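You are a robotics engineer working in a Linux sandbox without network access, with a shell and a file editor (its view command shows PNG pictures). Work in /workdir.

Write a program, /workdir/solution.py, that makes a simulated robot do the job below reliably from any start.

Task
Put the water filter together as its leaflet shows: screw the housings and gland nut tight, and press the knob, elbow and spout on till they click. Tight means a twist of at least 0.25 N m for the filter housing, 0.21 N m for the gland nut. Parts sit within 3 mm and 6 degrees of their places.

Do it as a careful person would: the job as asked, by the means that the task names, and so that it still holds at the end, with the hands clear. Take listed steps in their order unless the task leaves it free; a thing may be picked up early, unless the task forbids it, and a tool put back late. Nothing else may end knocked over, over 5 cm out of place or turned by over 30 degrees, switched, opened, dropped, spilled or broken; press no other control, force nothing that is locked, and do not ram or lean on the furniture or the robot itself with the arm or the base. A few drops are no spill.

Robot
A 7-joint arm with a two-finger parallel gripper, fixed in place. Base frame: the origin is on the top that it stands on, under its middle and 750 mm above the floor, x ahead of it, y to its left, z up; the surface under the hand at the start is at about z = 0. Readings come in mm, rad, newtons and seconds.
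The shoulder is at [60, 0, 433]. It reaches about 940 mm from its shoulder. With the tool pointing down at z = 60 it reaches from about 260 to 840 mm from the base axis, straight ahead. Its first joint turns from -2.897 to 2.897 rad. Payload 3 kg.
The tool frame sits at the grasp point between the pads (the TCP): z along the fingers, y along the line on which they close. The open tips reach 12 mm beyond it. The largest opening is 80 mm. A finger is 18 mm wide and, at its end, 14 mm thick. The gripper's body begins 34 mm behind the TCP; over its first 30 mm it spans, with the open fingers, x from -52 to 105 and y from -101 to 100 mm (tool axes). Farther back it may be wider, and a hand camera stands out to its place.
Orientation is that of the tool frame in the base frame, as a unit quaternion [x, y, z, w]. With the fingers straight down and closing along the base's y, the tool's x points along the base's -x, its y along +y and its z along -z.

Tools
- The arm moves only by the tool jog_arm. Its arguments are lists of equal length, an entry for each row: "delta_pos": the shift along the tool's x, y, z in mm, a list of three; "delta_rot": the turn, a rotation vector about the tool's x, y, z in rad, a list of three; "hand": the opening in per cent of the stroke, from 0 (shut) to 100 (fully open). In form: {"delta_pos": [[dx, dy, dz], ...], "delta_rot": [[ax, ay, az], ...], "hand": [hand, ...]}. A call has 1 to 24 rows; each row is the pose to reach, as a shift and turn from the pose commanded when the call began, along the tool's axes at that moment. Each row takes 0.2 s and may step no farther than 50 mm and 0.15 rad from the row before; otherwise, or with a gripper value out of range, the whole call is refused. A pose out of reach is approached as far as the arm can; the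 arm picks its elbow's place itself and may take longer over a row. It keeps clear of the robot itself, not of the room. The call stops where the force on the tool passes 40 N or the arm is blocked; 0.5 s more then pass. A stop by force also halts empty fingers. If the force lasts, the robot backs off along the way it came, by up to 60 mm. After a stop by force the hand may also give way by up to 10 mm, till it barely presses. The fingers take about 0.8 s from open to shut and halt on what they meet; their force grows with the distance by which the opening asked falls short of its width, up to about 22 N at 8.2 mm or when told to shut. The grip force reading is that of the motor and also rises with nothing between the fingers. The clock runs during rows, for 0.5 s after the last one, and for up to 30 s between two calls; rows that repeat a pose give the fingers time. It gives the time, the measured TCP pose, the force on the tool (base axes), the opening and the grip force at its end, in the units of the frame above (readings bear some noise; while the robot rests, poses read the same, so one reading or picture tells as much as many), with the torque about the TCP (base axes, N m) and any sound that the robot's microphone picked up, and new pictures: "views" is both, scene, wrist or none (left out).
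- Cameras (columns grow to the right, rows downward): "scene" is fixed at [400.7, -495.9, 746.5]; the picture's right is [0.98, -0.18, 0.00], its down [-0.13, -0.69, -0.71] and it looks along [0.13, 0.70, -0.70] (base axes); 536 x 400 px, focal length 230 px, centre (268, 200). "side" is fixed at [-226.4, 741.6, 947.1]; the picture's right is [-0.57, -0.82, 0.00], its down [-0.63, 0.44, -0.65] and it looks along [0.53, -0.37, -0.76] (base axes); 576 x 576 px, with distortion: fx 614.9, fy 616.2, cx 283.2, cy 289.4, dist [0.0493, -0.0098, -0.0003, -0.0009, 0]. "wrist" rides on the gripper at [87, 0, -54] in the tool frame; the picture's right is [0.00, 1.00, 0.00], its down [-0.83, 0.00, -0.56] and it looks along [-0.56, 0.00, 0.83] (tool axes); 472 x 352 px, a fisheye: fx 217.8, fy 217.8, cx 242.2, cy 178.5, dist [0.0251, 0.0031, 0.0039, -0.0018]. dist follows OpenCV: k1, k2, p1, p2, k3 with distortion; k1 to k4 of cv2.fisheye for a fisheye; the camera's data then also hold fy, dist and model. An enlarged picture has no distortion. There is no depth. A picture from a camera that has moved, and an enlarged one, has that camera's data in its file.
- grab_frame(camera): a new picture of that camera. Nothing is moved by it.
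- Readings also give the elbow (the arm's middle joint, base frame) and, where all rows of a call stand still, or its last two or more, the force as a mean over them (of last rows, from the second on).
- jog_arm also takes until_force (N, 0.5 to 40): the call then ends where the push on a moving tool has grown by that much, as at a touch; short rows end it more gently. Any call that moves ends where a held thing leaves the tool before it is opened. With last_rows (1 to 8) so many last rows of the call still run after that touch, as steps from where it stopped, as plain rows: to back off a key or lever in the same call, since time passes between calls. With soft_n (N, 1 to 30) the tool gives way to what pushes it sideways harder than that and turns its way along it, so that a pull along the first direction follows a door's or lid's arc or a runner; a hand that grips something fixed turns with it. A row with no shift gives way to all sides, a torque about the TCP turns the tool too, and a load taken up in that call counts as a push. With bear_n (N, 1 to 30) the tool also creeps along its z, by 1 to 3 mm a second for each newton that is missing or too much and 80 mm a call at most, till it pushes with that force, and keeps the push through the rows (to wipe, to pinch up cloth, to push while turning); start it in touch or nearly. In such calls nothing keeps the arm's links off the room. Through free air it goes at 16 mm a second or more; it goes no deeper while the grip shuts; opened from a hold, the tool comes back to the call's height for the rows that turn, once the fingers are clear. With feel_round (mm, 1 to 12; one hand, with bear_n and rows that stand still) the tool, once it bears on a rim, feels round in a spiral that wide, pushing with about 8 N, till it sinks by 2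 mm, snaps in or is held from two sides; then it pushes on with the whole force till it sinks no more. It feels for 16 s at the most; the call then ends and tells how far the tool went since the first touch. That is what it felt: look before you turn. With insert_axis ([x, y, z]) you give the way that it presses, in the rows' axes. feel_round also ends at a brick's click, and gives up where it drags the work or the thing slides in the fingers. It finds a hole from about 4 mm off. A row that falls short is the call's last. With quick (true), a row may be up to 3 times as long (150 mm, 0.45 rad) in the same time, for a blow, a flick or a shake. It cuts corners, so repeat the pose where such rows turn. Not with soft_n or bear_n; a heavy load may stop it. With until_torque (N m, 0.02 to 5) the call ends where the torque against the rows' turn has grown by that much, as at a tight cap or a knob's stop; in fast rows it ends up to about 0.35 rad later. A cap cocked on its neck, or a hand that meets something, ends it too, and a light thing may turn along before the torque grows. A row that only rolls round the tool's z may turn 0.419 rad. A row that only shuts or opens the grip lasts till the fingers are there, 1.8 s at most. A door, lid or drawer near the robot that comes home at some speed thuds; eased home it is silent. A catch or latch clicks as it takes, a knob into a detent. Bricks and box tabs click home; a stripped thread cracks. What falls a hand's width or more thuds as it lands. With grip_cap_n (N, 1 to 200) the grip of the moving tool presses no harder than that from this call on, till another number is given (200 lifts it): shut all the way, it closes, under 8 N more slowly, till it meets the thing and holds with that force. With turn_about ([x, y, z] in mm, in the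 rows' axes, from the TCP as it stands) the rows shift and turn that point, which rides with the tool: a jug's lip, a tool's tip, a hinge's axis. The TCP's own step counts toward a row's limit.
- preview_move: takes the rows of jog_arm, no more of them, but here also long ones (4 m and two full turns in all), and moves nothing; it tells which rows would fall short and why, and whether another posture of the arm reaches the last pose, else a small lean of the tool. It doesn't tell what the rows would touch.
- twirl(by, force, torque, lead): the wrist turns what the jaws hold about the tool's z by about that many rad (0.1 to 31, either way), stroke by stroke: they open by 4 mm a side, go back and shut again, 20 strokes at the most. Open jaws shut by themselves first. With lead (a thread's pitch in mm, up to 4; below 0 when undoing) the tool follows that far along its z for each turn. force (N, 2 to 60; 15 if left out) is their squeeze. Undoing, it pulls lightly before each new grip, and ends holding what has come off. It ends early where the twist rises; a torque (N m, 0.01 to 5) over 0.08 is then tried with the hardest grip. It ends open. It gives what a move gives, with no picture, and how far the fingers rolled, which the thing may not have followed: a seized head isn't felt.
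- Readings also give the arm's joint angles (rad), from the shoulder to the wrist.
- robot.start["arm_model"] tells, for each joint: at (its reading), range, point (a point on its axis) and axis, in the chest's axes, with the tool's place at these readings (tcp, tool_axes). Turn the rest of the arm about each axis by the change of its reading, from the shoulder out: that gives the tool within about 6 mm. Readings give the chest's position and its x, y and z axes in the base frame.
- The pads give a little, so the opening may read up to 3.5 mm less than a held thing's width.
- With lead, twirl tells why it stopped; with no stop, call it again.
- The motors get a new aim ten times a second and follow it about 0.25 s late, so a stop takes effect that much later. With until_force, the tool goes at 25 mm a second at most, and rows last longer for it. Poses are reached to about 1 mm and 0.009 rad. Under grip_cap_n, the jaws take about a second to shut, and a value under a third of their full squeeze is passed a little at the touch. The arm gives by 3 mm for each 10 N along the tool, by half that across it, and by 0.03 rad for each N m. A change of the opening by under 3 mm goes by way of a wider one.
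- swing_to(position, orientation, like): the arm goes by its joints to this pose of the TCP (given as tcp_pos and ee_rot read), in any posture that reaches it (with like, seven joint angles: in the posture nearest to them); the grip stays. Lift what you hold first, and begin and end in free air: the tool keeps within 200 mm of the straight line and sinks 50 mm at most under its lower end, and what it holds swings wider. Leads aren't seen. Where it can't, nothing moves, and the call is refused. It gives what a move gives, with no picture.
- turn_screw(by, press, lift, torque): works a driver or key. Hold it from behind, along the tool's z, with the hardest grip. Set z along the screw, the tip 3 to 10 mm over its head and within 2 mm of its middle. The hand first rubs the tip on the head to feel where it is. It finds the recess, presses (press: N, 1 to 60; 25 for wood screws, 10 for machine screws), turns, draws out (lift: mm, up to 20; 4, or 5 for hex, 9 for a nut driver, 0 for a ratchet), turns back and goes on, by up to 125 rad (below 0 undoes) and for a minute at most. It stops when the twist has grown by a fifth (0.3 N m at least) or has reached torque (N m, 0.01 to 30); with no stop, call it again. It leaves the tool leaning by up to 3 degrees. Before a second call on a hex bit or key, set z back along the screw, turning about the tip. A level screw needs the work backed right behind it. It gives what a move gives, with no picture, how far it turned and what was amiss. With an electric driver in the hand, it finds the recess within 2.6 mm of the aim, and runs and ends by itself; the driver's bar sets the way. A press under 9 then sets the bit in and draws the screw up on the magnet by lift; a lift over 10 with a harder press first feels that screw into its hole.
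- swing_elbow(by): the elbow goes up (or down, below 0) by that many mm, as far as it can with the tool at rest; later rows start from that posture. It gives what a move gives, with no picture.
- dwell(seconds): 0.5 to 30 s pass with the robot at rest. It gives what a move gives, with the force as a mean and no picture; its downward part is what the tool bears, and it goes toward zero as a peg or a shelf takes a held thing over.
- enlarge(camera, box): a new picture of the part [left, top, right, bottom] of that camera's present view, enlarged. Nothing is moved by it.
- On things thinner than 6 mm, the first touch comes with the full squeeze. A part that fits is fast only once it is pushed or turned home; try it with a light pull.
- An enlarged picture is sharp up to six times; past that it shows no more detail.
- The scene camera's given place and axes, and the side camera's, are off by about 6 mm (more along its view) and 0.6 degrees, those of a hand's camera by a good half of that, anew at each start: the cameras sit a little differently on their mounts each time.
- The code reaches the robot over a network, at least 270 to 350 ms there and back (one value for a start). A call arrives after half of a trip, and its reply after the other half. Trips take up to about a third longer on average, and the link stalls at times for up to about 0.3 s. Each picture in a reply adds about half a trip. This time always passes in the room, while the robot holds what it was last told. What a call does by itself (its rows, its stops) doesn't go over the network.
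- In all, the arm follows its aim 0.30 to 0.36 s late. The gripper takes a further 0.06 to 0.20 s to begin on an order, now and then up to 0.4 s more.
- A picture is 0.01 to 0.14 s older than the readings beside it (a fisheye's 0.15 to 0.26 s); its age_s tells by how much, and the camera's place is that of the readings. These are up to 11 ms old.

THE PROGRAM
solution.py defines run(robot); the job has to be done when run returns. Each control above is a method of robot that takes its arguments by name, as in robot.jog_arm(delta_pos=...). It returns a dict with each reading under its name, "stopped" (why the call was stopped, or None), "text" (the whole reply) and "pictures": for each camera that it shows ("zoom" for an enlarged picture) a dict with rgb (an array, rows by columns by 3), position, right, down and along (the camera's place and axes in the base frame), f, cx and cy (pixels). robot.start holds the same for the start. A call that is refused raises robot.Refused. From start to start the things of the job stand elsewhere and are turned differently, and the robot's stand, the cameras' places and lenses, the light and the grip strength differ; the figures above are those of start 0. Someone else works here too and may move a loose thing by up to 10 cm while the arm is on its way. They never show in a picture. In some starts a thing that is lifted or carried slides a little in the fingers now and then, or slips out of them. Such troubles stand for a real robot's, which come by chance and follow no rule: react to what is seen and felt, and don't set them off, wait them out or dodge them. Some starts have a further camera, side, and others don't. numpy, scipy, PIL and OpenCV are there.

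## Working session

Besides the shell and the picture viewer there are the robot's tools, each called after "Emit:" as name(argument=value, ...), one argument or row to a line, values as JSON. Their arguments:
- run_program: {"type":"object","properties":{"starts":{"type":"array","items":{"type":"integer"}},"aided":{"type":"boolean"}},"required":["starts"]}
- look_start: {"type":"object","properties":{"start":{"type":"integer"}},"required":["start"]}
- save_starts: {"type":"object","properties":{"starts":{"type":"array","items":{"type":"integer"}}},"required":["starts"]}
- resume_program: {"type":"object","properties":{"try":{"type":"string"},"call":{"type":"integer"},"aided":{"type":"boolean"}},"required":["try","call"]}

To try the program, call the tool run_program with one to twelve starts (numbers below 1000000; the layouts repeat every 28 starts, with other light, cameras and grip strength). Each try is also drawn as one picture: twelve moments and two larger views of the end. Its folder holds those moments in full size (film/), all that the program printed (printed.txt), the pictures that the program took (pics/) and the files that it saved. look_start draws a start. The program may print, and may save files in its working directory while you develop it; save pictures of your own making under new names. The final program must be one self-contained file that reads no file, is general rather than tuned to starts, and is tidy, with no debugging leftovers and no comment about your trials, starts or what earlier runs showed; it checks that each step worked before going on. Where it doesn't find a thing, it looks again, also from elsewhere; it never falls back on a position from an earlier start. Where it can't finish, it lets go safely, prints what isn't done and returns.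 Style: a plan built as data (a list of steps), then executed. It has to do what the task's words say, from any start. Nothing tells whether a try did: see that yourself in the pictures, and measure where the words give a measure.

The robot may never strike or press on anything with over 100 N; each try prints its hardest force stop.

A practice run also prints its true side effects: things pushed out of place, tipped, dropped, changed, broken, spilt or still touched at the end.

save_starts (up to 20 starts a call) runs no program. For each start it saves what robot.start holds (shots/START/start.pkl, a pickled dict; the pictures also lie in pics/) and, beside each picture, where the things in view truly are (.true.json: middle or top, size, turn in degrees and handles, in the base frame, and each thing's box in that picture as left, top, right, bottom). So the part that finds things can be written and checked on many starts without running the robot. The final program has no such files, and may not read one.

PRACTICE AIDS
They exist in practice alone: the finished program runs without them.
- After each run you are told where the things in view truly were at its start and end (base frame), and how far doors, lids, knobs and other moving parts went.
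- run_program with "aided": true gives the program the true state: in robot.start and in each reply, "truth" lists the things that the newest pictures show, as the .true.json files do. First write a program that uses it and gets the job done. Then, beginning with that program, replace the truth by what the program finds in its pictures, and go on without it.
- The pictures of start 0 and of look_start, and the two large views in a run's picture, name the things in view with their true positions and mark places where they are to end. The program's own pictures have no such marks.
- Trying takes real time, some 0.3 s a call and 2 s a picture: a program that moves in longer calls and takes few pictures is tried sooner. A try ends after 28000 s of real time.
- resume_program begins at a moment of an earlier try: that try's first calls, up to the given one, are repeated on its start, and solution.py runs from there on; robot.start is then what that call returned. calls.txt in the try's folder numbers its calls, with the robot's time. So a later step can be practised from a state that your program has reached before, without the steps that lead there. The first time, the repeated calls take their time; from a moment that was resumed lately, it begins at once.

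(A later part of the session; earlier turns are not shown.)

```bash
cd /workdir && cat src/80_fitter.py
```

```text
# ---------------------------------------------------------------- handling the parts

SLID, UNMOVED = (1e-3, 1e-3, 3, 1e-5, 1e-5, 1e-5), (0.1, 0.1, 0.1, 1e-5, 1e-5, 1e-5)
FEELS = ((0, 3), (0, 4), (4.5, 3), (-4.5, 3))      # searches for a hole: how far aside along the pads, and how wide
FULL_SQUEEZE = 200
AWKWARD = 30.0            # the cost from which on a new grip on the way is weighed
LAST_RESORT = 160.0       # what it costs to put a part aside without knowing how it will come to lie
SIDESTEPS = np.array([shift(0, side * step, 0) @ turn(Z, angle * DEG)
                      for step in range(8, 38, 3) for angle in (0, 1.5, -1.5, 3, -3) for side in (1, -1)])
MISSES = np.array([np.eye(4), shift(0, 6, 0), shift(0, -6, 0), turn(Z, DEG), turn(Z, -DEG)])      # of a base that is moved


@dataclass
class Thread:
    """A screw joint, and the holds and stroke angles with which it can be turned."""
    length: float
    pitch: float
    tight: float          # N m
    squeeze: float        # N
    holds: list
    spans: tuple


HOUSING_THREAD = Thread(9.5, 3.0, 0.25, 16, holds(54.6, 104, (0,), spare=9), (3.0, 1.6, 0.8))
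NUT_THREAD = Thread(4.4, 1.45, 0.21, 32, holds(30.6, 12, (0, 12, 20, 28, 36, 44, 50), spare=9), (1.0, 0.7, 0.45, 0.25))


class Fitter:
    """Takes parts up and puts them on. `grip` is the tool's pose in the frame of the part that it holds."""

    def __init__(self, robot, parts):
        self.arm, self.room = Arm(robot), Room(parts)
        self.scout = Scout(self.arm, self.room)
        self.held = self.hold = self.grip = self.taken_at = None
        self.shunned = []     # postures from which the present step has gone wrong
        self.rested = []      # poses at which its part has been set down

    def toll(self, joints):
        """What it costs to bring the empty hand to a posture."""
        return 0.4 * travel(joints, self.arm.joints) + 6 * sum(travel(joints, other) < 0.7 for other in self.shunned)

    def staleness(self, poses):
        """What it costs to set the part down as it has been set down before."""
        return sum((6.0 * (apart(poses, pose, 40) < 25) for pose in self.rested), np.zeros(len(poses)))

    def goal(self, part, seat):
        carrier = getattr(self.room, seat.on)
        return Goal(up(seat.let_go, carrier.pose @ seat.pose @ part.kind.spins), seat)

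    def on_the_table(self, part, rests):
        """The part in any of the resting poses, at the clearest places on the board or where parts have stood."""
        room = self.room
        spots = [spot for spot in room.spots if np.linalg.norm(spot - room.base.middle) < 350]
        spots = np.array(spots + list(apply(room.board.pose, BOARD_SPOTS)))
        spots = spots[unlike(spots / 60, 1000 * (room.space(spots, part) < part.kind.size) - room.handiness(spots, part), 4)]
        if part.kind.size < SMALL:
            spots = np.concatenate([spots, apply(room.board.pose, PEDESTALS)])
        centred = shift(-apply(rests, part.kind.middle) * (1, 1, 0)) @ rests
        poses = (shift(spots)[:, None] @ centred).reshape(-1, 4, 4)
        free = clearance(apply(poses, part.kind.balls[:, :3]), part.kind.balls[:, 3], room.in_sight(part)) > -1
        return Goal(poses[free], ON_THE_TABLE, self.staleness(poses[free]))

    def upright(self, part):
        """Where the part can be stood upright, a short one on its head as well."""
        if part.kind in STANDS:
            poses = self.room.board.pose @ STANDS[part.kind].pose @ headings(24)
            return Goal(poses, STANDS[part.kind], self.staleness(poses))
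        ways_up = [np.eye(4)] + [part.kind.end_for_end] * (part.kind in FACES)
        return self.on_the_table(part, np.concatenate([headings(12) @ way for way in ways_up]))

    def lying(self, part):
        rests = part.kind.rests[part.kind.rests[:, 2, 2] < 0.5]
        return self.on_the_table(part, rests @ turn(Z, part.kind.symmetric * math.pi / 2))

    def aside(self, part):
        """Anywhere in the open, the same way up as now."""
        return self.on_the_table(part, headings(12) @ part.kind.grounded(part.pose))

    def prepare(self, part, seat):
        """How to take the part up, and where to: its seat, or first a place where it can be gripped better."""
        goal, solids = self.goal(part, seat), self.room.obstacles(part)
        rests, choices = [self.upright(part), self.lying(part)], []

        def offer(goals, limit):
            """Weigh these goals too; tells whether there is still no choice under the limit."""
            choices.extend(filter(None, (choose(part, each, solids, self.toll, self.scout.rng) for each in goals)))
            return all(choice.cost > limit for choice in choices)

        if offer([goal], AWKWARD) and offer(priced(part.kind, goal, rests, solids), LAST_RESORT):
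            rest = priced(part.kind, goal, [*rests, self.aside(part)], solids)[-1]
            extra = LAST_RESORT + np.minimum(rest.extra, LAST_RESORT) / 4 + self.staleness(rest.poses)
            offer([replace(rest, extra=extra, holds=holds_as_it_lies(part, solids))], np.inf)
        return min(choices, key=lambda choice: choice.cost, default=None)

    def draw_out(self, part):
        """Draw a part that the fingers cannot get round towards the open, with their shut tips on top of it."""
        arm, part.score = self.arm, 0.0
        station = choose_drag(part, self.room, self.toll)
        if not station:
            raise Trouble(f"the hand cannot get at the {part.name}")
        end, begin = station.poses[[2, 4]]
        arm.fingers(0)
        self.scout.go(station.joints[-1])
        if arm.line(up(8, begin), 8, until_force=5) and not arm.line(up(-3, begin), 1, until_force=3):
            arm.line(up(arm.pose[2, 3] - end[2, 3] - 1.5, end), 4, until_force=14)
            part.pose = shift((arm.pose - begin)[:3, 3] * (0.7, 0.7, 0)) @ part.pose
        arm.rise(LIFT)
        arm.fingers(STROKE)

    def take(self, part, seat):
        """Find the part, grip it and lift it; returns the choice that was made for it."""
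        arm, scout = self.arm, self.scout
        for _ in range(6):
            scout.find(part)
            choice = self.prepare(part, seat)
            if not choice:
                self.draw_out(part)
                continue
            part.pose, part.on, hold, pick = choice.pose, None, choice.hold, choice.carry.pick
            arm.fingers(hold.opening)
            scout.go(pick.joints[-1])
            arm.jog([arm.aim])
            views = [scout.look(part.middle, 100)]
            if not scout.blind_to(part, views[0]) and not scout.confirm(part, views):
                continue
            way = part.pose @ inverse(choice.pose) @ pick.poses
            if apart(way[0], pick.poses[0], 40) > 5:
                continue
            if arm.line(way[-1]) and self.reach(way[0]):
                views.append(scout.look(part.middle, 20 + part.kind.size))
                in_place = scout.blind_to(part, views[1]) or scout.confirm(part, views)
                if in_place and apart(part.pose @ hold.tool, way[0], 20) < 3 and self.close_on(part, hold):
                    if self.move(stride(arm.aim, way[1], 5), until_force=12) and self.move(stride(way[1], way[-1], 15)):
                        return choice
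                    self.move(stride(arm.aim, way[0], 4), until_force=4)
            self.held, part.score = None, 0.0
            self.shunned.append(pick.joints[-1])
            arm.fingers(hold.opening)
            arm.line(way[-1], 12)
        raise Trouble(f"the {part.name} could not be gripped")

    def reach(self, tool):
        """Bring the open fingers down round a part; it will do if their tips touch just short of the pose."""
        arm = self.arm
        return arm.line(tool, 5, until_force=5) or (apart(arm.pose, tool) < 3 and arm.line(up(0.6, arm.pose)))

    def close_on(self, part, hold):
        """Shut the fingers, which centre the part between them; tells whether they hold it."""
        self.arm.jog([self.arm.aim], [0], grip_cap_n=FULL_SQUEEZE)
        if not -4.5 < self.arm.gap - hold.width < 2:
            return False
        off = inverse(self.arm.pose) @ part.pose @ hold.tool
        self.grip = hold.tool @ inverse(shift(off[:3, 3] * (1, 0, 1)) @ turn(Y, rotvec(off)[1]))
        self.held, self.hold, self.taken_at = part, hold, self.arm.pose
        return True

    def move(self, rows, **options):
        """Jog with a part in the fingers; tells whether all rows were run."""
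        arm, part = self.arm, self.held
        done = arm.jog(rows, **options)
        part.pose = arm.pose @ inverse(self.grip)
        if "left the tool" in arm.stopped or arm.gap < self.hold.width - 5:
            part.pose, part.score, self.held = up(-part.pose[2, 3], part.pose), 0.0, None
            raise Trouble(f"the {part.name} slipped out of the fingers")
        return done

    def plan_carry(self, goal):
        """A carry from the present posture to the goal; None if there is none."""
        arm, solids = self.arm, self.room.obstacles(self.held)
        here, balls = Station(0, arm.pose[None], arm.joints[None], 0.0), loaded_hand(self.held.kind, self.grip, self.hold.width)
        places = workable(goal.poses @ self.grip, goal.rise, solids, self.hold.opening, goal.extra)
        ends = np.reshape([place.joints[-1] for place in places], (-1, 7))
        tries = unlike(ends, [place.cost + self.toll(place.joints[-1]) for place in places], 10)
        return next(filter(None, (carrying([here], places[k], solids, balls, self.scout.rng) for k in tries)), None)

    def bring(self, goal, carry):
        """Bring the held part over one of the goal's poses, and return that pose.
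        Where the arm cannot go on, it goes back the way that it came and tries another."""
        arm = self.arm
        for _ in range(3):
            carry = carry or self.plan_carry(goal)
            if not carry:
                break
            rows = [arm.aim] + stride(arm.aim, carry.rows[0]) + list(carry.rows[1:])
            if self.move(rows[1:]):
                return goal.poses[carry.place.index]
            done = apart(np.array(rows), arm.pose).argmin()
            self.move(stride(arm.aim, rows[done]) + rows[:done][::-1])
            self.shunned += [carry.pick.joints[-1], carry.place.joints[-1]]
            carry = None
        raise Trouble(f"the {self.held.name} could not be carried to its place")

    def notice_slide(self, view):
        """See whether the held part has slid between the fingers, along any way that was down since it was taken up."""
        part, tool, others = self.held, self.arm.pose, self.room.in_sight(self.held)

        def merit(pose):
            return score(part.kind, pose, [view], others, ignore=tool[:3, 1])

        unmoved = max(merit(part.pose), merit(fit(part.kind, part.pose, [view], others, UNMOVED, 1.5)))
        once_up = (tool @ inverse(self.taken_at))[:3, 2]
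        ways = unit(np.linspace(Z, once_up, 1 + round(between(Z, once_up) / 0.4)))
        slid = max((fit(part.kind, shift(-depth * way) @ part.pose, [view], others, SLID, 3, aligning(Z, way))
                    for way in ways for depth in range(1, 22, 4)), key=merit)
        if merit(slid) > 1.33 * unmoved + 0.02 and apart(slid, part.pose) > 2:
            part.pose, self.grip = slid, inverse(slid) @ tool

    def sight(self, pose, seat):
        """From just above, see where the seat is and how the part sits in the fingers; returns the part's goal."""
        arm, part = self.arm, self.held
        hover = up(seat.entry + HOVER, pose @ self.grip)
        if not self.move(stride(arm.aim, hover, 12) + [hover], until_force=5):
            self.move([up(8, arm.aim)] * 2)
        view = self.scout.look(part.pose[:3, 3], 150)
        self.notice_slide(view)
        if seat.on:
            carrier = getattr(self.room, seat.on)
            pose = inverse(carrier.pose) @ pose
            self.room.locate(carrier, [view])
            pose = carrier.pose @ pose
        return pose

    def sink(self, tool, force):
        """Go straight down to a little under the height of a tool pose, or till a touch; returns the height left."""
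        arm = self.arm
        self.move(stride(arm.aim, up(tool[2, 3] - 2 - arm.aim[2, 3], arm.aim), 2.5), until_force=force)
        return arm.pose[2, 3] - tool[2, 3]

    def enter(self, tool, seat, radius):
        """Go down, and rub round with a light push on each rim that is met; tells whether the part has got in."""
        arm, height, doubt = self.arm, self.sink(tool, 4), max(0.3 * seat.rim, 2.5)
        while height > max(seat.rim - doubt, 2.8) and not self.clicked():
            self.move([arm.aim] * 3, bear_n=2.5, feel_round=radius, insert_axis=(-arm.aim[2, :3]).round(3).tolist())
            height, before = arm.pose[2, 3] - tool[2, 3], height
            if height > before - 2:
                if "sank" not in arm.stopped:
                    return False
                break
        if height > 2.8 and not self.clicked():
            height = self.sink(tool, 8)
        return height < 2.8 or abs(height - seat.rim) > doubt or self.clicked()

    def lower(self, pose, seat):
        """Lower the held part to a pose; where it finds no way in, try again a little aside. Tells whether it is there."""
        arm, tool = self.arm, pose @ self.grip
        self.move(stride(arm.aim, up(seat.entry + 12, tool), 4))
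        if not seat.on:
            self.sink(tool, 4)
            return True
        for aside, radius in FEELS:
            over = shift(aside * unit(np.cross(tool[:3, 1], Z))) @ up(arm.aim[2, 3] - tool[2, 3], tool)
            if apart(over, arm.aim) > 0.5 and not self.move(stride(arm.aim, over, 3), until_force=7):
                break
            if self.enter(tool, seat, radius):
                return True
            self.move([up(5, arm.aim)] * 2)
        return False

    def click(self):
        """Press the held part down till it clicks; tells whether it has."""
        for force in (6, 10, 16, None):
            self.move([self.arm.aim])
            if self.clicked() or not force:
                return self.clicked()
            self.move(stride(self.arm.aim, up(-2 - force / 3, self.arm.aim), 1), until_force=force)

    def clicked(self):
        latch = [sound for sound in self.arm.sounds if any(word in sound for word in ("snap", "click", "pop"))]
        return bool(latch) and "pop" not in latch[-1].split()[-1]

    def let_go(self, rise):
        """Open the fingers and go up; where they would catch on the part, draw them back first."""
        arm, solids, balls = self.arm, self.held.solids(), hand_balls(self.hold.opening)
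        arm.fingers(self.hold.opening)
        self.held = None
        if clearance(apply(up(np.linspace(10, rise, 12), arm.aim), balls[:, :3]), balls[:, 3], solids).min() < 0:
            arm.line(arm.aim @ shift(0, 0, -20), 4, until_force=8)
        arm.rise(rise)

    def set_down(self, goal, carry=None, clicks=False):
        """Carry the held part to the goal, put it on and let go."""
        arm, part, seat = self.arm, self.held, goal.seat
        pose = self.bring(goal, carry)
        for _ in range(2):
            pose = self.sight(pose, seat)
            arm.sounds.clear()
            if self.lower(pose, seat) and (not clicks or self.click()):
                self.let_go(goal.rise)
                self.rested.append(pose)
                part.pose, part.score, part.on = pose, LIKELY, getattr(self.room, seat.on, None)
                return
            self.move(stride(arm.aim, up(seat.entry + HOVER - part.pose[2, 3] + pose[2, 3], arm.aim), 4))
        raise Trouble(f"the {part.name} would not go on")

    def check(self, part, seat, height=0.0):
        """See that the part sits on its seat, or that much above it."""
        room, scout = self.room, self.scout
        part.on, view = None, scout.look(part.middle, 150)
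        scout.locate(room.base, view)
        part.pose = place = up(height, room.base.pose @ seat.pose)

        def sits():
            ends = np.outer((0, 2), part.kind.middle)
            return np.linalg.norm(apply(part.pose, ends) - apply(place, ends), axis=-1).max() < 3

        if not (scout.confirm(part, [view]) and sits() or scout.inspect(part) and sits()):
            raise Trouble(f"the {part.name} does not sit as it should")
        part.pose, part.score, part.on = place, 1.0, room.base

    def deliver(self, part, seat, clicks=False):
        """Bring a part to its seat, setting it down for a new grip on the way where that is needed."""
        self.make_room(part, seat)
        for _ in range(8):
            choice = self.take(part, seat)
            self.set_down(choice.goal, choice.carry, clicks and choice.goal.seat is seat)
            if choice.goal.seat is seat:
                return
        raise Trouble(f"no grip on the {part.name} suits its seat")

    def put_on(self, part, seat):
        self.deliver(part, seat)
        self.check(part, seat)

    def press_on(self, part, seat):
        self.deliver(part, seat, clicks=True)
        self.scout.locate(self.room.base, self.scout.look(part.middle, 150))
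        if not self.clicked():
            raise Trouble(f"the {part.name} came loose again")

    def screw_on(self, part, seat, thread):
        """Put a part on its thread unless it is there, and turn it tight."""
        if part.on is not self.room.base:
            self.deliver(part, seat)
            self.check(part, seat, thread.length)
        self.tighten(part, seat, thread)

    def tighten(self, part, seat, thread):
        """Turn a part clockwise, stroke by stroke, till it is tight."""
        arm, base = self.arm, self.room.base
        strokes = choose_strokes(thread, base.pose @ seat.pose, self.room.obstacles(part), self.toll)
        if not strokes:
            raise Trouble(f"there is no room to turn the {part.name}")
        hold, station, span = strokes
        begin, opening, twists = inverse(base.pose) @ station.poses[6], hold.opening, []
        height = part.pose[2, 3] - seat.pose[2, 3]
        arm.fingers(opening)
        self.scout.go(station.joints[-1])
        self.shunned.append(station.joints[-1])
        if not self.reach(up(height, base.pose @ begin)):
            raise Trouble(f"the fingers met something beside the {part.name}")
        while not is_tight(twists, thread):
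            if height < -1.5 * thread.pitch:
                raise Trouble(f"the {part.name} does not get tight")
            tool = up(max(height, 0), base.pose @ begin)
            rows = [arm.aim] + stride(arm.aim, tool) + [tool] * 3
            arm.jog(rows, [opening] * (len(rows) - 1) + [0], grip_cap_n=thread.squeeze)
            if abs(arm.gap - hold.width) > 5:
                raise Trouble(f"the fingers have lost the {part.name}")
            self.give_way()
            turned = self.stroke(up(max(height, 0), base.pose @ begin), (base.pose @ seat.pose)[:3, 3], span, thread, twists)
            height -= turned * thread.pitch / math.tau
            self.give_way()
            part.pose = up(max(height, 0), base.pose @ seat.pose)
        if height > 1.2 * thread.pitch:
            raise Trouble(f"the {part.name} sticks on its thread")
        part.pose = base.pose @ seat.pose
        arm.fingers(opening)
        arm.rise(LIFT)
        self.scout.locate(base, self.scout.look(part.middle, 150))

    def gets_at(self, part, seat, pose):
        """Whether the hand could put the part on its seat with the base at a pose."""
        room, before = self.room, self.room.base.pose
        room.move(room.base, pose)
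        goal, solids = self.goal(part, seat), room.obstacles(part)
        room.move(room.base, before)
        return any(workable(goal.poses @ hold.tool, goal.rise, solids, hold.opening) for hold in part.kind.holds)

    def make_room(self, part, seat):
        """Where the hand cannot get at a seat, move the base a little aside, first one end and then the other."""
        room, base = self.room, self.room.base
        housings = [rider for rider in room.riders(base) if rider.kind is HOUSING]

        def helps(pose):
            return (apart(pose, room.home) < 40 and all(self.gets_at(part, seat, close) for close in pose @ MISSES)
                    and clearance(apply(pose[None], BASE_RIM), 0, room.in_sight(base, *room.riders(base)))[0] > 10)

        if not housings or self.gets_at(part, seat, base.pose):
            return
        goal = next(filter(helps, base.pose @ SIDESTEPS), base.pose)
        for end in np.outer((-185, 185) * 3, X):
            pivot, left = apply(base.pose, -end), apply(inverse(base.pose) @ goal, end)[1]
            if abs(left) > 4:
                housing = max(housings, key=lambda housing: np.linalg.norm(housing.middle - pivot))
                self.swing_base(housing, about(pivot, turn(Z, left / end[0] / 2)))

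    def swing_base(self, housing, motion):
        """Take the weight off one end of the base by a housing, and move it. The hand's turn can only tighten the housing."""
        arm, thread = self.arm, replace(HOUSING_THREAD, spans=(0.03 + max(-rotvec(motion)[2], 0),))
        strokes = choose_strokes(thread, housing.pose, self.room.obstacles(housing), self.toll,
                                 apply(motion, housing.middle) - housing.middle)
        if not strokes:
            raise Trouble("there is no room to move the base")
        hold, station, _ = strokes
        arm.fingers(hold.opening)
        self.scout.go(station.joints[-1])
        if self.reach(station.poses[6]):
            arm.jog([arm.aim], [0], grip_cap_n=28)
            for pose in (*up(9, station.poses[[6, 0]]), up(1, station.poses[0])):
                arm.line(pose, 2, rest=1, until_force=25)
        arm.fingers(hold.opening)
        arm.rise(LIFT)
        self.scout.track_down(self.room.base)

    def give_way(self):
        """The base is loose: where a gripped part on it pushes the hand aside, it stands a little that way."""
        push, base = self.arm.force * (1, 1, 0), self.room.base
        self.room.move(base, shift(unit(push) * np.clip((np.linalg.norm(push) - 2) / 8, 0, 0.8)) @ base.pose)

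    def stroke(self, begin, axis, span, thread, twists):
        """Turn on from a pose; where the twist rises, in small steps with a reading after each. Returns the angle."""
        arm, angle, wary = self.arm, 0.0, 2 * (max(twists[-2:], default=0) > 0.15)
        while angle < span - 0.02 and not is_tight(twists, thread):
            end = min(angle + 0.05, span) if wary else span
            angles = np.linspace(angle, end, math.ceil((end - angle) / 0.075) + 1)[1:]
            rows = up(-0.6 - angles * thread.pitch / math.tau, about(axis, turn(Z, -angles)) @ begin)
            if wary:
                arm.jog([rows[-1]] * 2)
            done = wary or arm.jog(rows, until_torque=thread.tight + 0.1)
            if not done and "torque" not in arm.stopped:
                return angle + 0.1
            angle = end if done else max(-rotvec(arm.aim @ inverse(begin))[2], angle)
            twists.append(arm.moment[2])
            wary = 3 if not done or twists[-1] > 0.15 else max(wary - 1, 0)
        return angle


def is_tight(twists, thread):
    """Whether the twist is far over the mark, or has been over it time and again while the fingers slip."""
    shares = np.array(twists[-40:]) / thread.tight
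    return (shares > 2.4).any() or (shares[-8:] > 1.8).sum() >= 2 or (shares > 1.2).sum() >= 6
```

```bash
cd /workdir && cat src/90_plan.py
```

```text
# ---------------------------------------------------------------- the plan

@dataclass
class Step:
    text: str
    action: object
    part: str
    kind: Kind
    seat: Seat
    options: dict = field(default_factory=dict)


def on_base(at, foot, rims, let_go=None, facing=0.0):
    """A seat on the base, from the heights of the part's foot: at the end, on the rims on its way, and when it is let go."""
    let_go = let_go or foot
    return Seat("base", shift(*at, foot) @ turn(Z, facing * DEG), let_go - foot, max(rims) - let_go, min(rims) - let_go)


CARTRIDGES = [("white", "pale"), ("black", "black"), ("orange", "orange")]      # from the inlet end

PLAN = (
    [Step("lay it over its boss", Fitter.put_on, f"seal ring {k + 1}", RING, on_base(at, 32, (64, 48.5), 36))
     for k, at in enumerate(BOSSES)]
    + [Step("stand it on its pin", Fitter.put_on, f"{name} cartridge", cartridge(colour), on_base(at, 48.5, (64,)))
       for (name, colour), at in zip(CARTRIDGES, BOSSES)]
    + [Step("screw it tight", Fitter.screw_on, f"filter housing {k + 1}", HOUSING, on_base(at, 35.8, (133.5, 48.5), 45.3),
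            {"thread": HOUSING_THREAD}) for k, at in enumerate(BOSSES)]
    + [Step("stand it in the valve", Fitter.put_on, "valve spindle", SPINDLE, on_base(VALVE, 32, (50.5,))),
       Step("screw it tight", Fitter.screw_on, "gland nut", NUT, on_base(VALVE, 39, (76, 50.5), 43.4), {"thread": NUT_THREAD}),
       Step("press it on", Fitter.press_on, "valve knob", KNOB, on_base(VALVE, 64, (76,))),
       Step("press it in", Fitter.press_on, "inlet elbow", ELBOW, on_base(INLET, 32, (48,), facing=180)),
       Step("press it in", Fitter.press_on, "swivel spout", SPOUT, on_base(OUTLET, 32, (50.5,), facing=-90))])
TRIES = 6


def free_the_hand(fitter):
    """Set down what is held, and lift the hand clear."""
    arm = fitter.arm
    for rest in (fitter.upright, fitter.aside):
        with suppress(Trouble):
            if fitter.held:
                fitter.set_down(rest(fitter.held))
    if fitter.held:
        fitter.held.score = 0.0
        arm.line(up(-fitter.held.pose[2, 3], arm.aim), 2.5, until_force=4)
        fitter.let_go(LIFT)
    if arm.gap < STROKE - 2:
        arm.fingers(arm.gap + Hold.spare)
    arm.rise(max(190 - arm.aim[2, 3], 0))
    arm.fingers(STROKE)


def carry_out(fitter, step, part):
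    """Do a step; after a trouble, look at the base and the board anew and try again."""
    fitter.shunned, fitter.rested = [], []
    for tried in range(1, TRIES + 1):
        try:
            for carrier in (fitter.room.base, fitter.room.board) if tried > 1 else ():
                fitter.scout.track_down(carrier)
            return step.action(fitter, part, step.seat, **step.options)
        except (Trouble, fitter.arm.robot.Refused) as trouble:
            print(f"{step.part}: {trouble}")
            free_the_hand(fitter)
    raise Trouble(f"the {step.part} has been tried {TRIES} times")


def run(robot):
    parts = [Thing(step.part, step.kind) for step in PLAN]
    fitter, done = Fitter(robot, parts), 0
    try:
        fitter.scout.take_stock()
        for step, part in zip(PLAN, parts):
            carry_out(fitter, step, part)
            done += 1
        free_the_hand(fitter)
    except (Trouble, robot.Refused) as trouble:
        print(f"Stopped: {trouble}")
    for step in PLAN[done:]:
        print(f"Not done: {step.part}, {step.text}")
```

```bash
cd /workdir && cat src/70_grips.py
```

```text
# ---------------------------------------------------------------- choosing grips

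LIFT, HOVER = 75.0, 19.0
NEW_GRIP = 10.0           # what it costs to set a part down on the way


@dataclass
class Seat:
    """Where a part goes on the base or the board."""
    on: str
    pose: np.ndarray
    let_go: float = 0.0   # how far above that the fingers leave it
    entry: float = 0.0    # how far above that again it may first touch,
    rim: float = 0.0      # and meets the last rim that it has to pass


STANDS = {ELBOW: Seat("board", shift(*ELBOW_HOLDER, 10), 0, 16, 16), SPOUT: Seat("board", shift(*SPOUT_HOLDER, 10), 0, 34, 34)}
ON_THE_TABLE = Seat("", np.eye(4))


@dataclass
class Goal:
    """The poses that would do for a part in the hand, what each costs later on, and the seat that they are for."""
    poses: np.ndarray
    seat: Seat
    extra: np.ndarray = 0.0
    holds: list = None    # where the part's usual holds are not to be used

    @property
    def rise(self):
        return max(self.seat.entry + HOVER, 60)


@dataclass
class Choice:
    cost: float
    hold: Hold
    pose: np.ndarray      # the part's pose, spun about its axis to suit the hold
    carry: Carry
    goal: Goal


def ways_out(tools, rise, slant=0.0):
    """For tool poses (n, 4, 4): paths upward, square to the line on which the fingers close, or back along the fingers."""
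    closing = tools[:, :3, 1]
    direction = unit((1 - slant) * (Z - closing[:, 2:] * closing) - slant * tools[:, :3, 2])
    return shift(direction[:, None] * np.linspace(0, rise, 4).T[..., None]) @ tools[:, None]


def workable(tools, rise, solids, opening, extra=0.0, slant=0.0, **limits):
    """The stations for those tool poses that point down and close nearly level."""
    slope = np.abs(tools[:, 2, 1])
    extra = extra + np.where((slope < 0.6) & (tools[:, 2, 2] < -0.35), 15 * slope, np.inf)
    return stations(ways_out(tools, rise, slant), solids, opening, extra, **limits)


def holds_as_it_lies(part, solids):
    """The best holds from above across any piece of the part that lies fairly level."""
    found, pieces = [], part.solids()
    leans = (turn(Y, np.arange(-24, 25, 12) * DEG)[:, None] @ DOWN @ headings(2)).reshape(-1, 4, 4)
    for piece in (piece for piece in pieces if abs(piece.pose[2, 2]) < 0.85):
        (radius, _, half), others = piece.half, [other for other in pieces if other is not piece]
        places = shift([(x, 0, z) for x in np.arange(-half - 6, half + 7, 2 + half / 15) for z in np.arange(-4, 16, 1.5)])
        tools = (shift(piece.pose[:3, 3]) @ turn(Z, heading(piece.pose[:3, 2])) @ places[:, None] @ leans).reshape(-1, 4, 4)
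        axis = apply(inverse(tools), apply(piece.pose, on_axis(*np.arange(-half, half))))
        covered = ((np.abs(axis[..., 0]) < 8) & (np.abs(axis[..., 2] - 2.5) < 7.5)).sum(-1)
        tools, covered = tools[covered > 2], covered[covered > 2]
        costs = 30 / covered + np.linalg.norm(tools[:, :3, 3] - part.middle, axis=-1) / 5 + 20 * (1 + tools[:, 2, 2])
        for spare, dearer in ((Hold.spare, 0), (4.0, 8)):
            fingers = np.concatenate([hand_balls(2 * radius + gap)[len(HAND_BALLS):] for gap in (2, spare)])
            totals = costs + hand_cost(tools, solids, 2 * radius + spare)
            totals[clearance(apply(tools, fingers[:, :3]), fingers[:, 3], others) < 0] = np.inf
            found += [Hold(inverse(part.pose) @ tools[k], 2 * radius, costs[k] + dearer, spare)
                      for k in unlike(tools[:, :3, :3].reshape(-1, 9) * 4, totals, 6)]
    return sorted(found, key=lambda hold: hold.cost)


def loaded_hand(kind, grip, width):
    """Spheres that fill the hand and the part that it holds, in the tool frame."""
    return np.concatenate([hand_balls(width), np.column_stack([apply(inverse(grip), kind.balls[:, :3]), kind.balls[:, 3]])])


def choose(part, goal, solids, toll, rng):
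    """The best way to take the part up and carry it to the goal; None if there is none.
    `toll` gives what it costs to get the empty hand to postures."""
    def tolled(picks):
        return sorted((replace(pick, cost=pick.cost + toll(pick.joints[-1])) for pick in picks), key=lambda pick: pick.cost)

    def options(hold):
        picks = workable(poses @ hold.tool, LIFT, solids, hold.opening)
        if not picks and (part.kind not in STANDS or part.pose[2, 2] < 0.7):
            picks = workable(poses @ hold.tool, LIFT, solids, hold.opening, 2.0, slant=1.0)
        places = picks and workable(goal.poses @ hold.tool, goal.rise, solids, hold.opening, goal.extra)
        pairs = [(pick, place) for pick in tolled(picks)[:80] for place in places[:80]]
        ends = np.reshape([[pick.joints[-1], place.joints[-1]] for pick, place in pairs], (-1, 14))
        costs = hold.cost + travel(ends[:, :7], ends[:, 7:]) + [pick.cost + place.cost for pick, place in pairs]
        return [(costs[k] + 1.5 * rank, hold, *pairs[k]) for rank, k in enumerate(unlike(ends, costs, 8))]

    poses = part.pose @ (part.kind.spins if goal.holds is None else headings(1))
    untried, queue, best = list(part.kind.holds if goal.holds is None else goal.holds), [], None
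    for _ in range(30):
        while untried and untried[0].cost + 7 < min([np.inf if best is None else best.cost] + [option[0] for option in queue]):
            queue = sorted(queue + options(untried.pop(0)), key=lambda option: option[0])
        if not queue or (best and best.cost < queue[0][0] + 2):
            break
        _, hold, pick, place = queue.pop(0)
        family = tolled(stations(pick.poses[None], solids, hold.opening))
        family = [pick] + [replace(other, index=pick.index) for other in family[::len(family) // 24 + 1]]
        carry = carrying(family, place, solids, loaded_hand(part.kind, hold.tool, hold.width), rng)
        if carry and (not best or hold.cost + carry.cost < best.cost):
            best = Choice(hold.cost + carry.cost, hold, poses[pick.index], carry, goal)
    return best


def priced(kind, goal, rests, solids):
    """The rests, each pose with what it costs to bring the part on from there to the goal, by any number of new grips."""
    goals = [goal, *rests]
    poses, ends = np.concatenate([each.poses for each in goals]), np.cumsum([len(each.poses) for each in goals])
    extra = np.concatenate([each.extra + np.zeros(len(each.poses)) for each in goals])
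    table, there = np.full((len(kind.holds), len(poses)), np.inf), np.arange(len(poses)) < ends[0]
    for row, hold in zip(table, kind.holds):
        for station in workable(poses @ hold.tool, np.where(there, goal.rise, LIFT), solids, hold.opening, most=len(poses), each=1):
            row[station.index] = station.cost
    onward = np.where(there, 0, np.inf)
    for _ in range(6):
        in_hand = (table + onward).min(1) + [hold.cost for hold in kind.holds]
        onward = np.where(there, 0, NEW_GRIP + extra + (table + in_hand[:, None]).min(0))
    return [replace(rest, extra=costs) for rest, costs in zip(rests, np.split(onward, ends)[1:])]


def choose_drag(part, room, toll):
    """The station on which the shut fingertips best draw a low part into the open; None if there is none.
    Its path comes down, goes back along the drag, and rises."""
    if part.pose[2, 2] > 0.7 and part.kind.middle[2] > 10:
        return None
    solids, centres, radii = room.obstacles(part), apply(part.pose, part.kind.balls[:, :3]), part.kind.balls[:, 3]
    around = [solid for solid in STAND + solids if solid.pose[2, 3] + solid.half[2] > (centres[:, 2] - radii).min() + 3]
    ways = 45 * headings(12)[:, :3, 0]
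    now, *later = (clearance(centres + share * ways[:, None], radii, around) for share in (0, 0.2, 0.5, 1))
    costs = -np.minimum(later[-1], 25) - room.handiness(part.middle * (1, 1, 0) + ways, part)
    costs[np.min(later, 0) < np.minimum(now, 0) - 0.5] = np.inf
    tops = np.concatenate([crest(solid) for solid in part.solids()])
    tops = tops[unlike(tops / 12, np.linalg.norm(tops - part.middle, axis=-1) / 5 - tops[:, 2], 6)]
    leans = turn(Y, np.array([0, 20, -20, 40, -40, 55, -55]) * DEG) @ DOWN
    edges = np.column_stack([-9 * np.sign(leans[:, 2, 0].round(2)), np.zeros(7), np.full(7, 12.0)])
    tools = (shift(tops)[:, None, None] @ headings(12)[:, None] @ leans @ shift(-edges)).reshape(-1, 4, 4)
    tools = tools[clearance(apply(tools, hand_balls(0)[:, :3]), hand_balls(0)[:, 3], part.solids()) > -1.5]
    for way in ways[np.argsort(costs)[:min(np.isfinite(costs).sum(), 3)]]:
        steps = np.outer((1, 1, 1, 0.5, 0, 0, 0), way) + np.outer((1, 0.5, 0, 0, 0, 0.5, 1), LIFT * Z)
        extra = 8 * (1 + tools[:, 2, 2]) + 3 * np.abs(tools[:, :3, 0] @ unit(way))
        found = stations(shift(steps) @ tools[:, None], solids, 0, extra)
        if found:
            return min(found, key=lambda station: station.cost + toll(station.joints[-1]))
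    return None


def crest(solid):
    """Points along the top of a cylinder."""
    (radius, _, half), axis = solid.half, solid.pose[:3, 2]
    if abs(axis[2]) > 0.7:
        return apply(solid.pose, headings(8)[:, :3, 0] * max(radius - 3, 0) + half * np.sign(axis[2]) * Z)
    return apply(solid.pose, on_axis(*np.linspace(-0.8, 0.8, 5) * half)) + radius * unit(Z - axis[2] * axis)


def choose_strokes(thread, pose, solids, toll, drift=0 * Z):
    """The hold, the station and the angle of the strokes that turn a part best; None if there are none.
    A stroke may also take the part along by `drift`."""
    best = (np.inf, None)
    for span in thread.spans:
        for hold in thread.holds:
            if best[0] > hold.cost + 9 / span + 2:
                tools = shift(np.linspace(drift, 0 * Z, 7)) @ pose @ headings(120)[:, None] @ turn(Z, np.linspace(0, span, 7)) @ hold.tool
                paths = np.concatenate([tools, ways_out(tools[:, -1], LIFT)[:, 1:]], 1)
                for station in stations(paths, solids, hold.opening, most=40):
                    cost = hold.cost + 9 / span + station.cost + toll(station.joints[-1])
                    best = min(best, (cost, (hold, station, span)), key=lambda pair: pair[0])
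    return best[1]
```

```bash
cd /workdir && cat src/60_scout.py && cat dev/only.py && cat sum.sh lg.sh calls.sh
```

```text
# ---------------------------------------------------------------- getting about and looking

LOOKOUTS = [(-0.55, 0, elbow, 0, wrist, -math.pi) for elbow, wrist in ((2.585, 0.68), (2.55, 0.62), (2.62, 0.75))]
BEARINGS = (-134 * DEG, 100 * DEG)
CLUTTER = box((-2000, 2000), (-2000, 2000), (0, 140))      # where things not yet found may stand
MOUNT_SLACK = (4, 4, 8, 0.008, 0.008, 0.008)
DEMANDS = (0.68, 0.68, 0.66, 0.58, 0.4)      # the score that a small part needs from close by, round by round of a search
SMALL = 26.0


class Scout:
    """Moves the empty hand about and keeps the room's model true to the pictures."""

    def __init__(self, arm, room):
        self.arm, self.room = arm, room
        self.lens = Lens(CAMERA.copy(), np.ones(3, np.float32))
        self.fisheye = arm.robot.start["pictures"]["wrist"]
        self.rng = np.random.default_rng(0)

    def shoot(self, offset, half):
        """An enlarged picture of a square of the hand camera's view, `offset` pixels off its axis."""
        size = np.array(self.fisheye["rgb"].shape[1::-1])
        u, v = np.clip(np.add(offset, (self.fisheye["cx"], self.fisheye["cy"])), half, size - half)
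        reply = self.arm.robot.enlarge(camera="wrist", box=[round(a) for a in (u - half, v - half, u + half, v + half)])
        self.arm.listen(reply)
        return View(reply["pictures"]["zoom"], self.lens, self.arm.gap)

    def look(self, point, radius):
        """An enlarged picture of what is within `radius` of a point."""
        local, f = apply(inverse(self.arm.pose @ self.lens.mount), point), self.fisheye["f"]
        half = np.clip(f * math.atan2(radius, np.linalg.norm(local)), 40, 100)
        return self.shoot(f * between(local, Z) * unit(local[:2]), int(half))

    def swing(self, way):
        for joints in way:
            for leg in legs(self.arm.joints, joints):
                if not self.arm.swing(leg):
                    raise Trouble("the arm was stopped on its way")

    def go(self, joints, extra=()):
        """Take the empty hand to a posture, round the things in the room."""
        way = route(self.arm.joints, joints, self.room.obstacles() + list(extra), hand_balls(self.arm.opening), self.rng)
        if way is None:
            raise Trouble("there is no clear way for the arm")
        self.swing(way)

    def visit(self, point, distance, spins=np.arange(8) * 45, earlier=()):
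        """Aim the camera at a point from above, from another side than in earlier views,
        with the hand over anything that may stand around."""
        tilts = turn(headings(8)[:, :3, 0], np.array([[14], [32]]) * DEG).reshape(-1, 1, 4, 4)
        eyes = (shift(point) @ tilts @ turn(Z, np.array(spins) * DEG) @ shift(0, 0, distance) @ DOWN).reshape(-1, 4, 4)
        around = [solid for solid in self.room.in_sight() if solid.distance(point) > 12]
        extra = 12.0 * hidden(eyes[:, :3, 3], point, around, -8.0)
        for view in earlier:
            extra += 12 * np.exp(-(np.linalg.norm(unit(eyes[:, :3, 3] - point) - unit(view.eye - point), axis=-1) / 0.5) ** 2)
        found = stations((eyes @ inverse(CAMERA))[:, None], self.room.obstacles() + [CLUTTER], self.arm.opening, extra)
        if found:
            self.go(min(found, key=lambda station: station.cost + travel(station.joints[0], self.arm.joints)).joints[0], [CLUTTER])
            self.arm.jog([self.arm.aim])
        return bool(found)

    def survey(self, number):
        """Pictures of everything in reach, taken on a sweep of the first joint."""
        bearings = np.linspace(*BEARINGS, 10 + number % 2)[::1 if self.arm.joints[0] < np.mean(BEARINGS) else -1]
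        postures = [np.array([bearing, *LOOKOUTS[number % 3]]) for bearing in bearings]
        raised = np.array([np.clip(self.arm.joints[0], *BEARINGS), *postures[0][1:]])
        if self.room.base.pose is None:
            self.arm.line(shift(0, 0, max(460 - self.arm.pose[2, 3], 0)) @ self.arm.pose, 45)
            self.swing([raised])
        else:
            self.go(raised, [CLUTTER])
        views = []
        for joints in postures:
            self.swing([joints])
            views += [self.shoot((0, -78), 100), self.shoot((0, 8), 84)]
        return views

    def balance(self, views):
        """Learn the camera's white from the table, the yellowest of the wide, bright surfaces."""
        tones = np.concatenate([view.tones[::8, ::8].reshape(-1, 3) for view in views])
        bright = tones[tones[:, 0] > -0.25]
        _, red, blue = np.median(bright[bright[:, 2] < np.percentile(bright[:, 2], 25)], axis=0) - TABLE_TONE
        self.lens.white = self.lens.white * np.exp(np.float32((red, 0, blue)) * np.float32(1.05))
        for view in views:
            view.develop()

    def search_base(self, views):
        """Put the base at its most likely place; tells whether there is one.
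        The camera's place on the hand is still unsure, so each guess is judged with the place that suits it best."""
        def merit(pose):
            value = score(BASE, fit(BASE, pose, views, STAND, reach=8, mount_slack=MOUNT_SLACK), views, STAND)
            self.lens.mount = CAMERA.copy()
            return value

        poses = [fit(BASE, pose, views, STAND) for pose in guesses(BASE, views, STAND, [TABLE], self.room.in_reach)[:8]]
        merits = [merit(pose) for pose in poses]
        self.room.base.pose = poses[np.argmax(merits)] if max(merits, default=0) > LIKELY else None
        return self.room.base.pose is not None

    def calibrate(self, views):
        """Learn the camera's true place on the hand from the base, seen from several sides."""
        room, base = self.room, self.room.base
        room.search_leaflet(views)
        close, start = [], heading(self.arm.pose[:3, 1]) / DEG
        for spin_by, along, distance in ((0, -110, 250), (90, 110, 330), (180, -110, 330), (270, 110, 250)):
            point = apply(base.pose, (along, 0, BASE_TOP))
            if self.visit(point, distance, start + spin_by + np.array([-25, 0, 25])):
                close.append(self.look(point, 115))
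        for reach, some in ((12, close), (6, close), (4, close + views)):
            base.pose = fit(BASE, base.pose, some or views, STAND, reach=reach, mount_slack=MOUNT_SLACK)
        base.score = score(BASE, base.pose, close or views, STAND)

    def take_stock(self):
        """Find the base, then the board and the parts."""
        room = self.room
        for number in range(3):
            views = self.survey(number)
            self.balance(views)
            if room.base.score < SURE and self.search_base(views):
                self.calibrate(views)
            if room.base.score < SURE:
                room.base.pose, room.walls, self.lens.mount = None, [], CAMERA.copy()
                continue
            if all([room.search(thing, views) for thing in [room.board] + room.parts if thing.pose is None]):
                break
        for thing in (room.base, room.board):
            if thing.pose is None:
                raise Trouble(f"the {thing.name} is nowhere to be seen")
        room.home, room.board.kind = room.base.pose, BOARD
        for part in room.parts:
            part.score = min(part.score, LIKELY if part.kind.size < SMALL or part.kind is SPOUT else 1.0)
        room.spots = [part.middle * (1, 1, 0) for part in room.parts if part.pose is not None and abs(part.pose[2, 3]) < 3]

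    def confirm(self, thing, views):
        """Set a thing's place right from close pictures; tells whether the last of them shows it there.
        A second picture is taken in the hand's shadow, where colours count for little."""
        others = self.room.in_sight(thing)
        pose = fit(thing.kind, thing.pose, views, others, IN_PLACE)
        thing.score = score(thing.kind, pose, views[-1:], others, shade=0.5 if views[1:] else 0.05)
        if thing.score > LIKELY:
            thing.pose, thing.score = pose, 1.0
        return thing.score > LIKELY

    def blind_to(self, thing, view):
        """Whether too little of the thing is in view to judge by."""
        outline = thing.kind.outline
        return view.visible(outline, thing.pose, self.room.in_sight(thing)).sum() < 0.3 * view.samples(outline, thing.pose)[2].sum()

    def views_of(self, place, radius):
        """Pictures from two sides of what is within `radius` of a place."""
        views = []
        for _ in range(2):
            if self.visit(place, 250 + 0.55 * radius, earlier=views):
                views.append(self.look(place, radius))
        return views

    def inspect(self, part):
        """Search for a part close to its last place; tells whether it is there."""
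        room, place, radius = self.room, part.middle, 35 + part.kind.size
        views = self.views_of(place, radius)
        if min(solid.distance(place) for solid in room.board.solids()) < radius / 2:
            room.locate(room.board, views)
        return room.search(part, views, near(place, radius))

    def find(self, part):
        """Make sure of a part whose place is in doubt: look where it was, then around there, then everywhere.
        What does not look right from close by is passed over, unless nothing better turns up."""
        if part.score > SURE:
            return
        last, decoys, seen = None if part.pose is None else part.middle, [], [(0.0, None)]

        def examine():
            decoys.append(part.middle)
            seen.append((min(part.score, LIKELY), part.pose))
            self.inspect(part)
            seen.append((part.score, part.pose))
            seen.sort(key=lambda pair: -pair[0])

        for number in range(0 if last is not None else 2, len(DEMANDS)):
            demand = min(DEMANDS[number], 1.0 if part.kind.size < SMALL else SURE)
            if number == 0:
                examine()
            else:
                views, within = (self.views_of(last, 200), near(last, 200)) if number == 1 else (self.survey(number), None)
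                for _ in range(3):
                    if seen[0][0] <= demand and self.room.search(part, views, within, decoys):
                        examine()
            if seen[0][0] > demand:
                part.pose, part.score = seen[0][1], 1.0
                return
        part.pose, part.score = None, 0.0
        raise Trouble(f"the {part.name} is nowhere to be seen")

    def track_down(self, carrier):
        """Find the base or the board anew, though it may have been moved."""
        self.room.locate(carrier, self.views_of(carrier.middle, 220), widely=True)

    def locate(self, carrier, view):
        """Set right the pose of the base or the board from a picture, and go in search of it if it is not there."""
        self.room.locate(carrier, [view])
        if carrier.score < LOST:
            self.track_down(carrier)


def near(place, radius):
    return lambda point: np.linalg.norm((point - place)[:2]) < 1.15 * radius
DEV['only'] = ['housing 1', 'housing 3', 'elbow']
def _after_swing(s, o, p0, dt, h, m): log(f'SWING by {h.name} wanted {S(m @ p0)} got {S(s.room.base.pose)} housing {truth_error(h)}')
hook(Fitter, 'swing_base', _after_swing, lambda s, h, m: s.room.base.pose)
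#!/bin/bash
# sum.sh RUN : one summary per start
for d in /workdir/runs/*$1_start*; do f=$d/out.txt; echo -n "${d##*_}: "
grep -E '^LOWER' $f | awk '{for(i=1;i<=NF;i++) if($i=="calls") printf "%s%s%s ", substr($3,1,2), substr($(i-1),1,1), $(i+1)}'
echo "| $(grep ^END $f) calls $(grep -c '^  #' $f)"
grep -E '^(PRINT|CRASH)' $f | grep -v "Not done" | cut -c1-120 | uniq -c | head -8
python3 - $f <<'P'
import sys,re,numpy as np
want={'seal ring':[(-100,0,34),(-18,0,34),(64,0,34)],'white':[(-100,0,91)],'black':[(-18,0,91)],'orange':[(64,0,91)],'housing':[(-100,0,96),(-18,0,96),(64,0,96)],'spindle':[(140,-26,54)],'nut':[(140,-26,46)],'knob':[(140,-26,73)],'elbow':[(-170.3,0,52)],'spout':[(140,-2,109)]}
bad=[];n=0
for l in open(sys.argv[1]):
    m=re.match(r'FINAL (.*) \[(.*)\] (\S+) (\S+)',l)
    if m:
        p=np.array(m.group(2).split(),float)
        for k,w in want.items():
            if k in m.group(1):
                n+=1; e=min((p-x for x in np.array(w)),key=np.linalg.norm)
                if np.linalg.norm(e[:2])>2.5 or abs(e[2])>1.1 or float(m.group(3))>2: bad.append(f'{k}{e.round(1).tolist()}t{m.group(3)}')
                if k in('elbow','spout'): bad.append(f'{k} yaw {m.group(4)}')
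print('     final',n,' '.join(bad)[:300])
P
done
#!/bin/bash
# lg.sh RUN START [from-regex] [to-regex] ; A=1 shows the calls too
f=$(ls -d /workdir/runs/*$1_start$2)/out.txt
sed -n "/${3:-.}/,/${4:-ZZZZ}/p" $f | if [ -z "$A" ]; then grep -v '^  '; else cat; fi | sed 's/filter //;s/seal //;s/cartridge/cart/;s/valve //;s/swivel //;s/inlet //;s/gland //;s/, /,/g;s/until_//;s/r=0,0,0 //;s/-0,/0,/g' | cut -c1-${W:-190}
#!/bin/bash
# calls.sh RUN START FROM TO : log lines between two call numbers (Q=1 keeps joints)
f=$(ls -d /workdir/runs/*$1_start$2)/out.txt
awk -v a=$3 -v b=$4 '/^  #/{n=substr($1,2)+0} n>=a&&n<=b' $f | sed 's/filter //;s/seal //;s/cartridge/cart/;s/valve //;s/swivel //;s/inlet //;s/gland //;s/, /,/g;s/until_//;s/-0,/0,/g;s/r=0,0,-\?0 //;s/jog_a //' | if [ -z "$Q" ]; then sed 's/ q [-0-9.,]*//'; else cat; fi | cut -c1-${W:-200}
```

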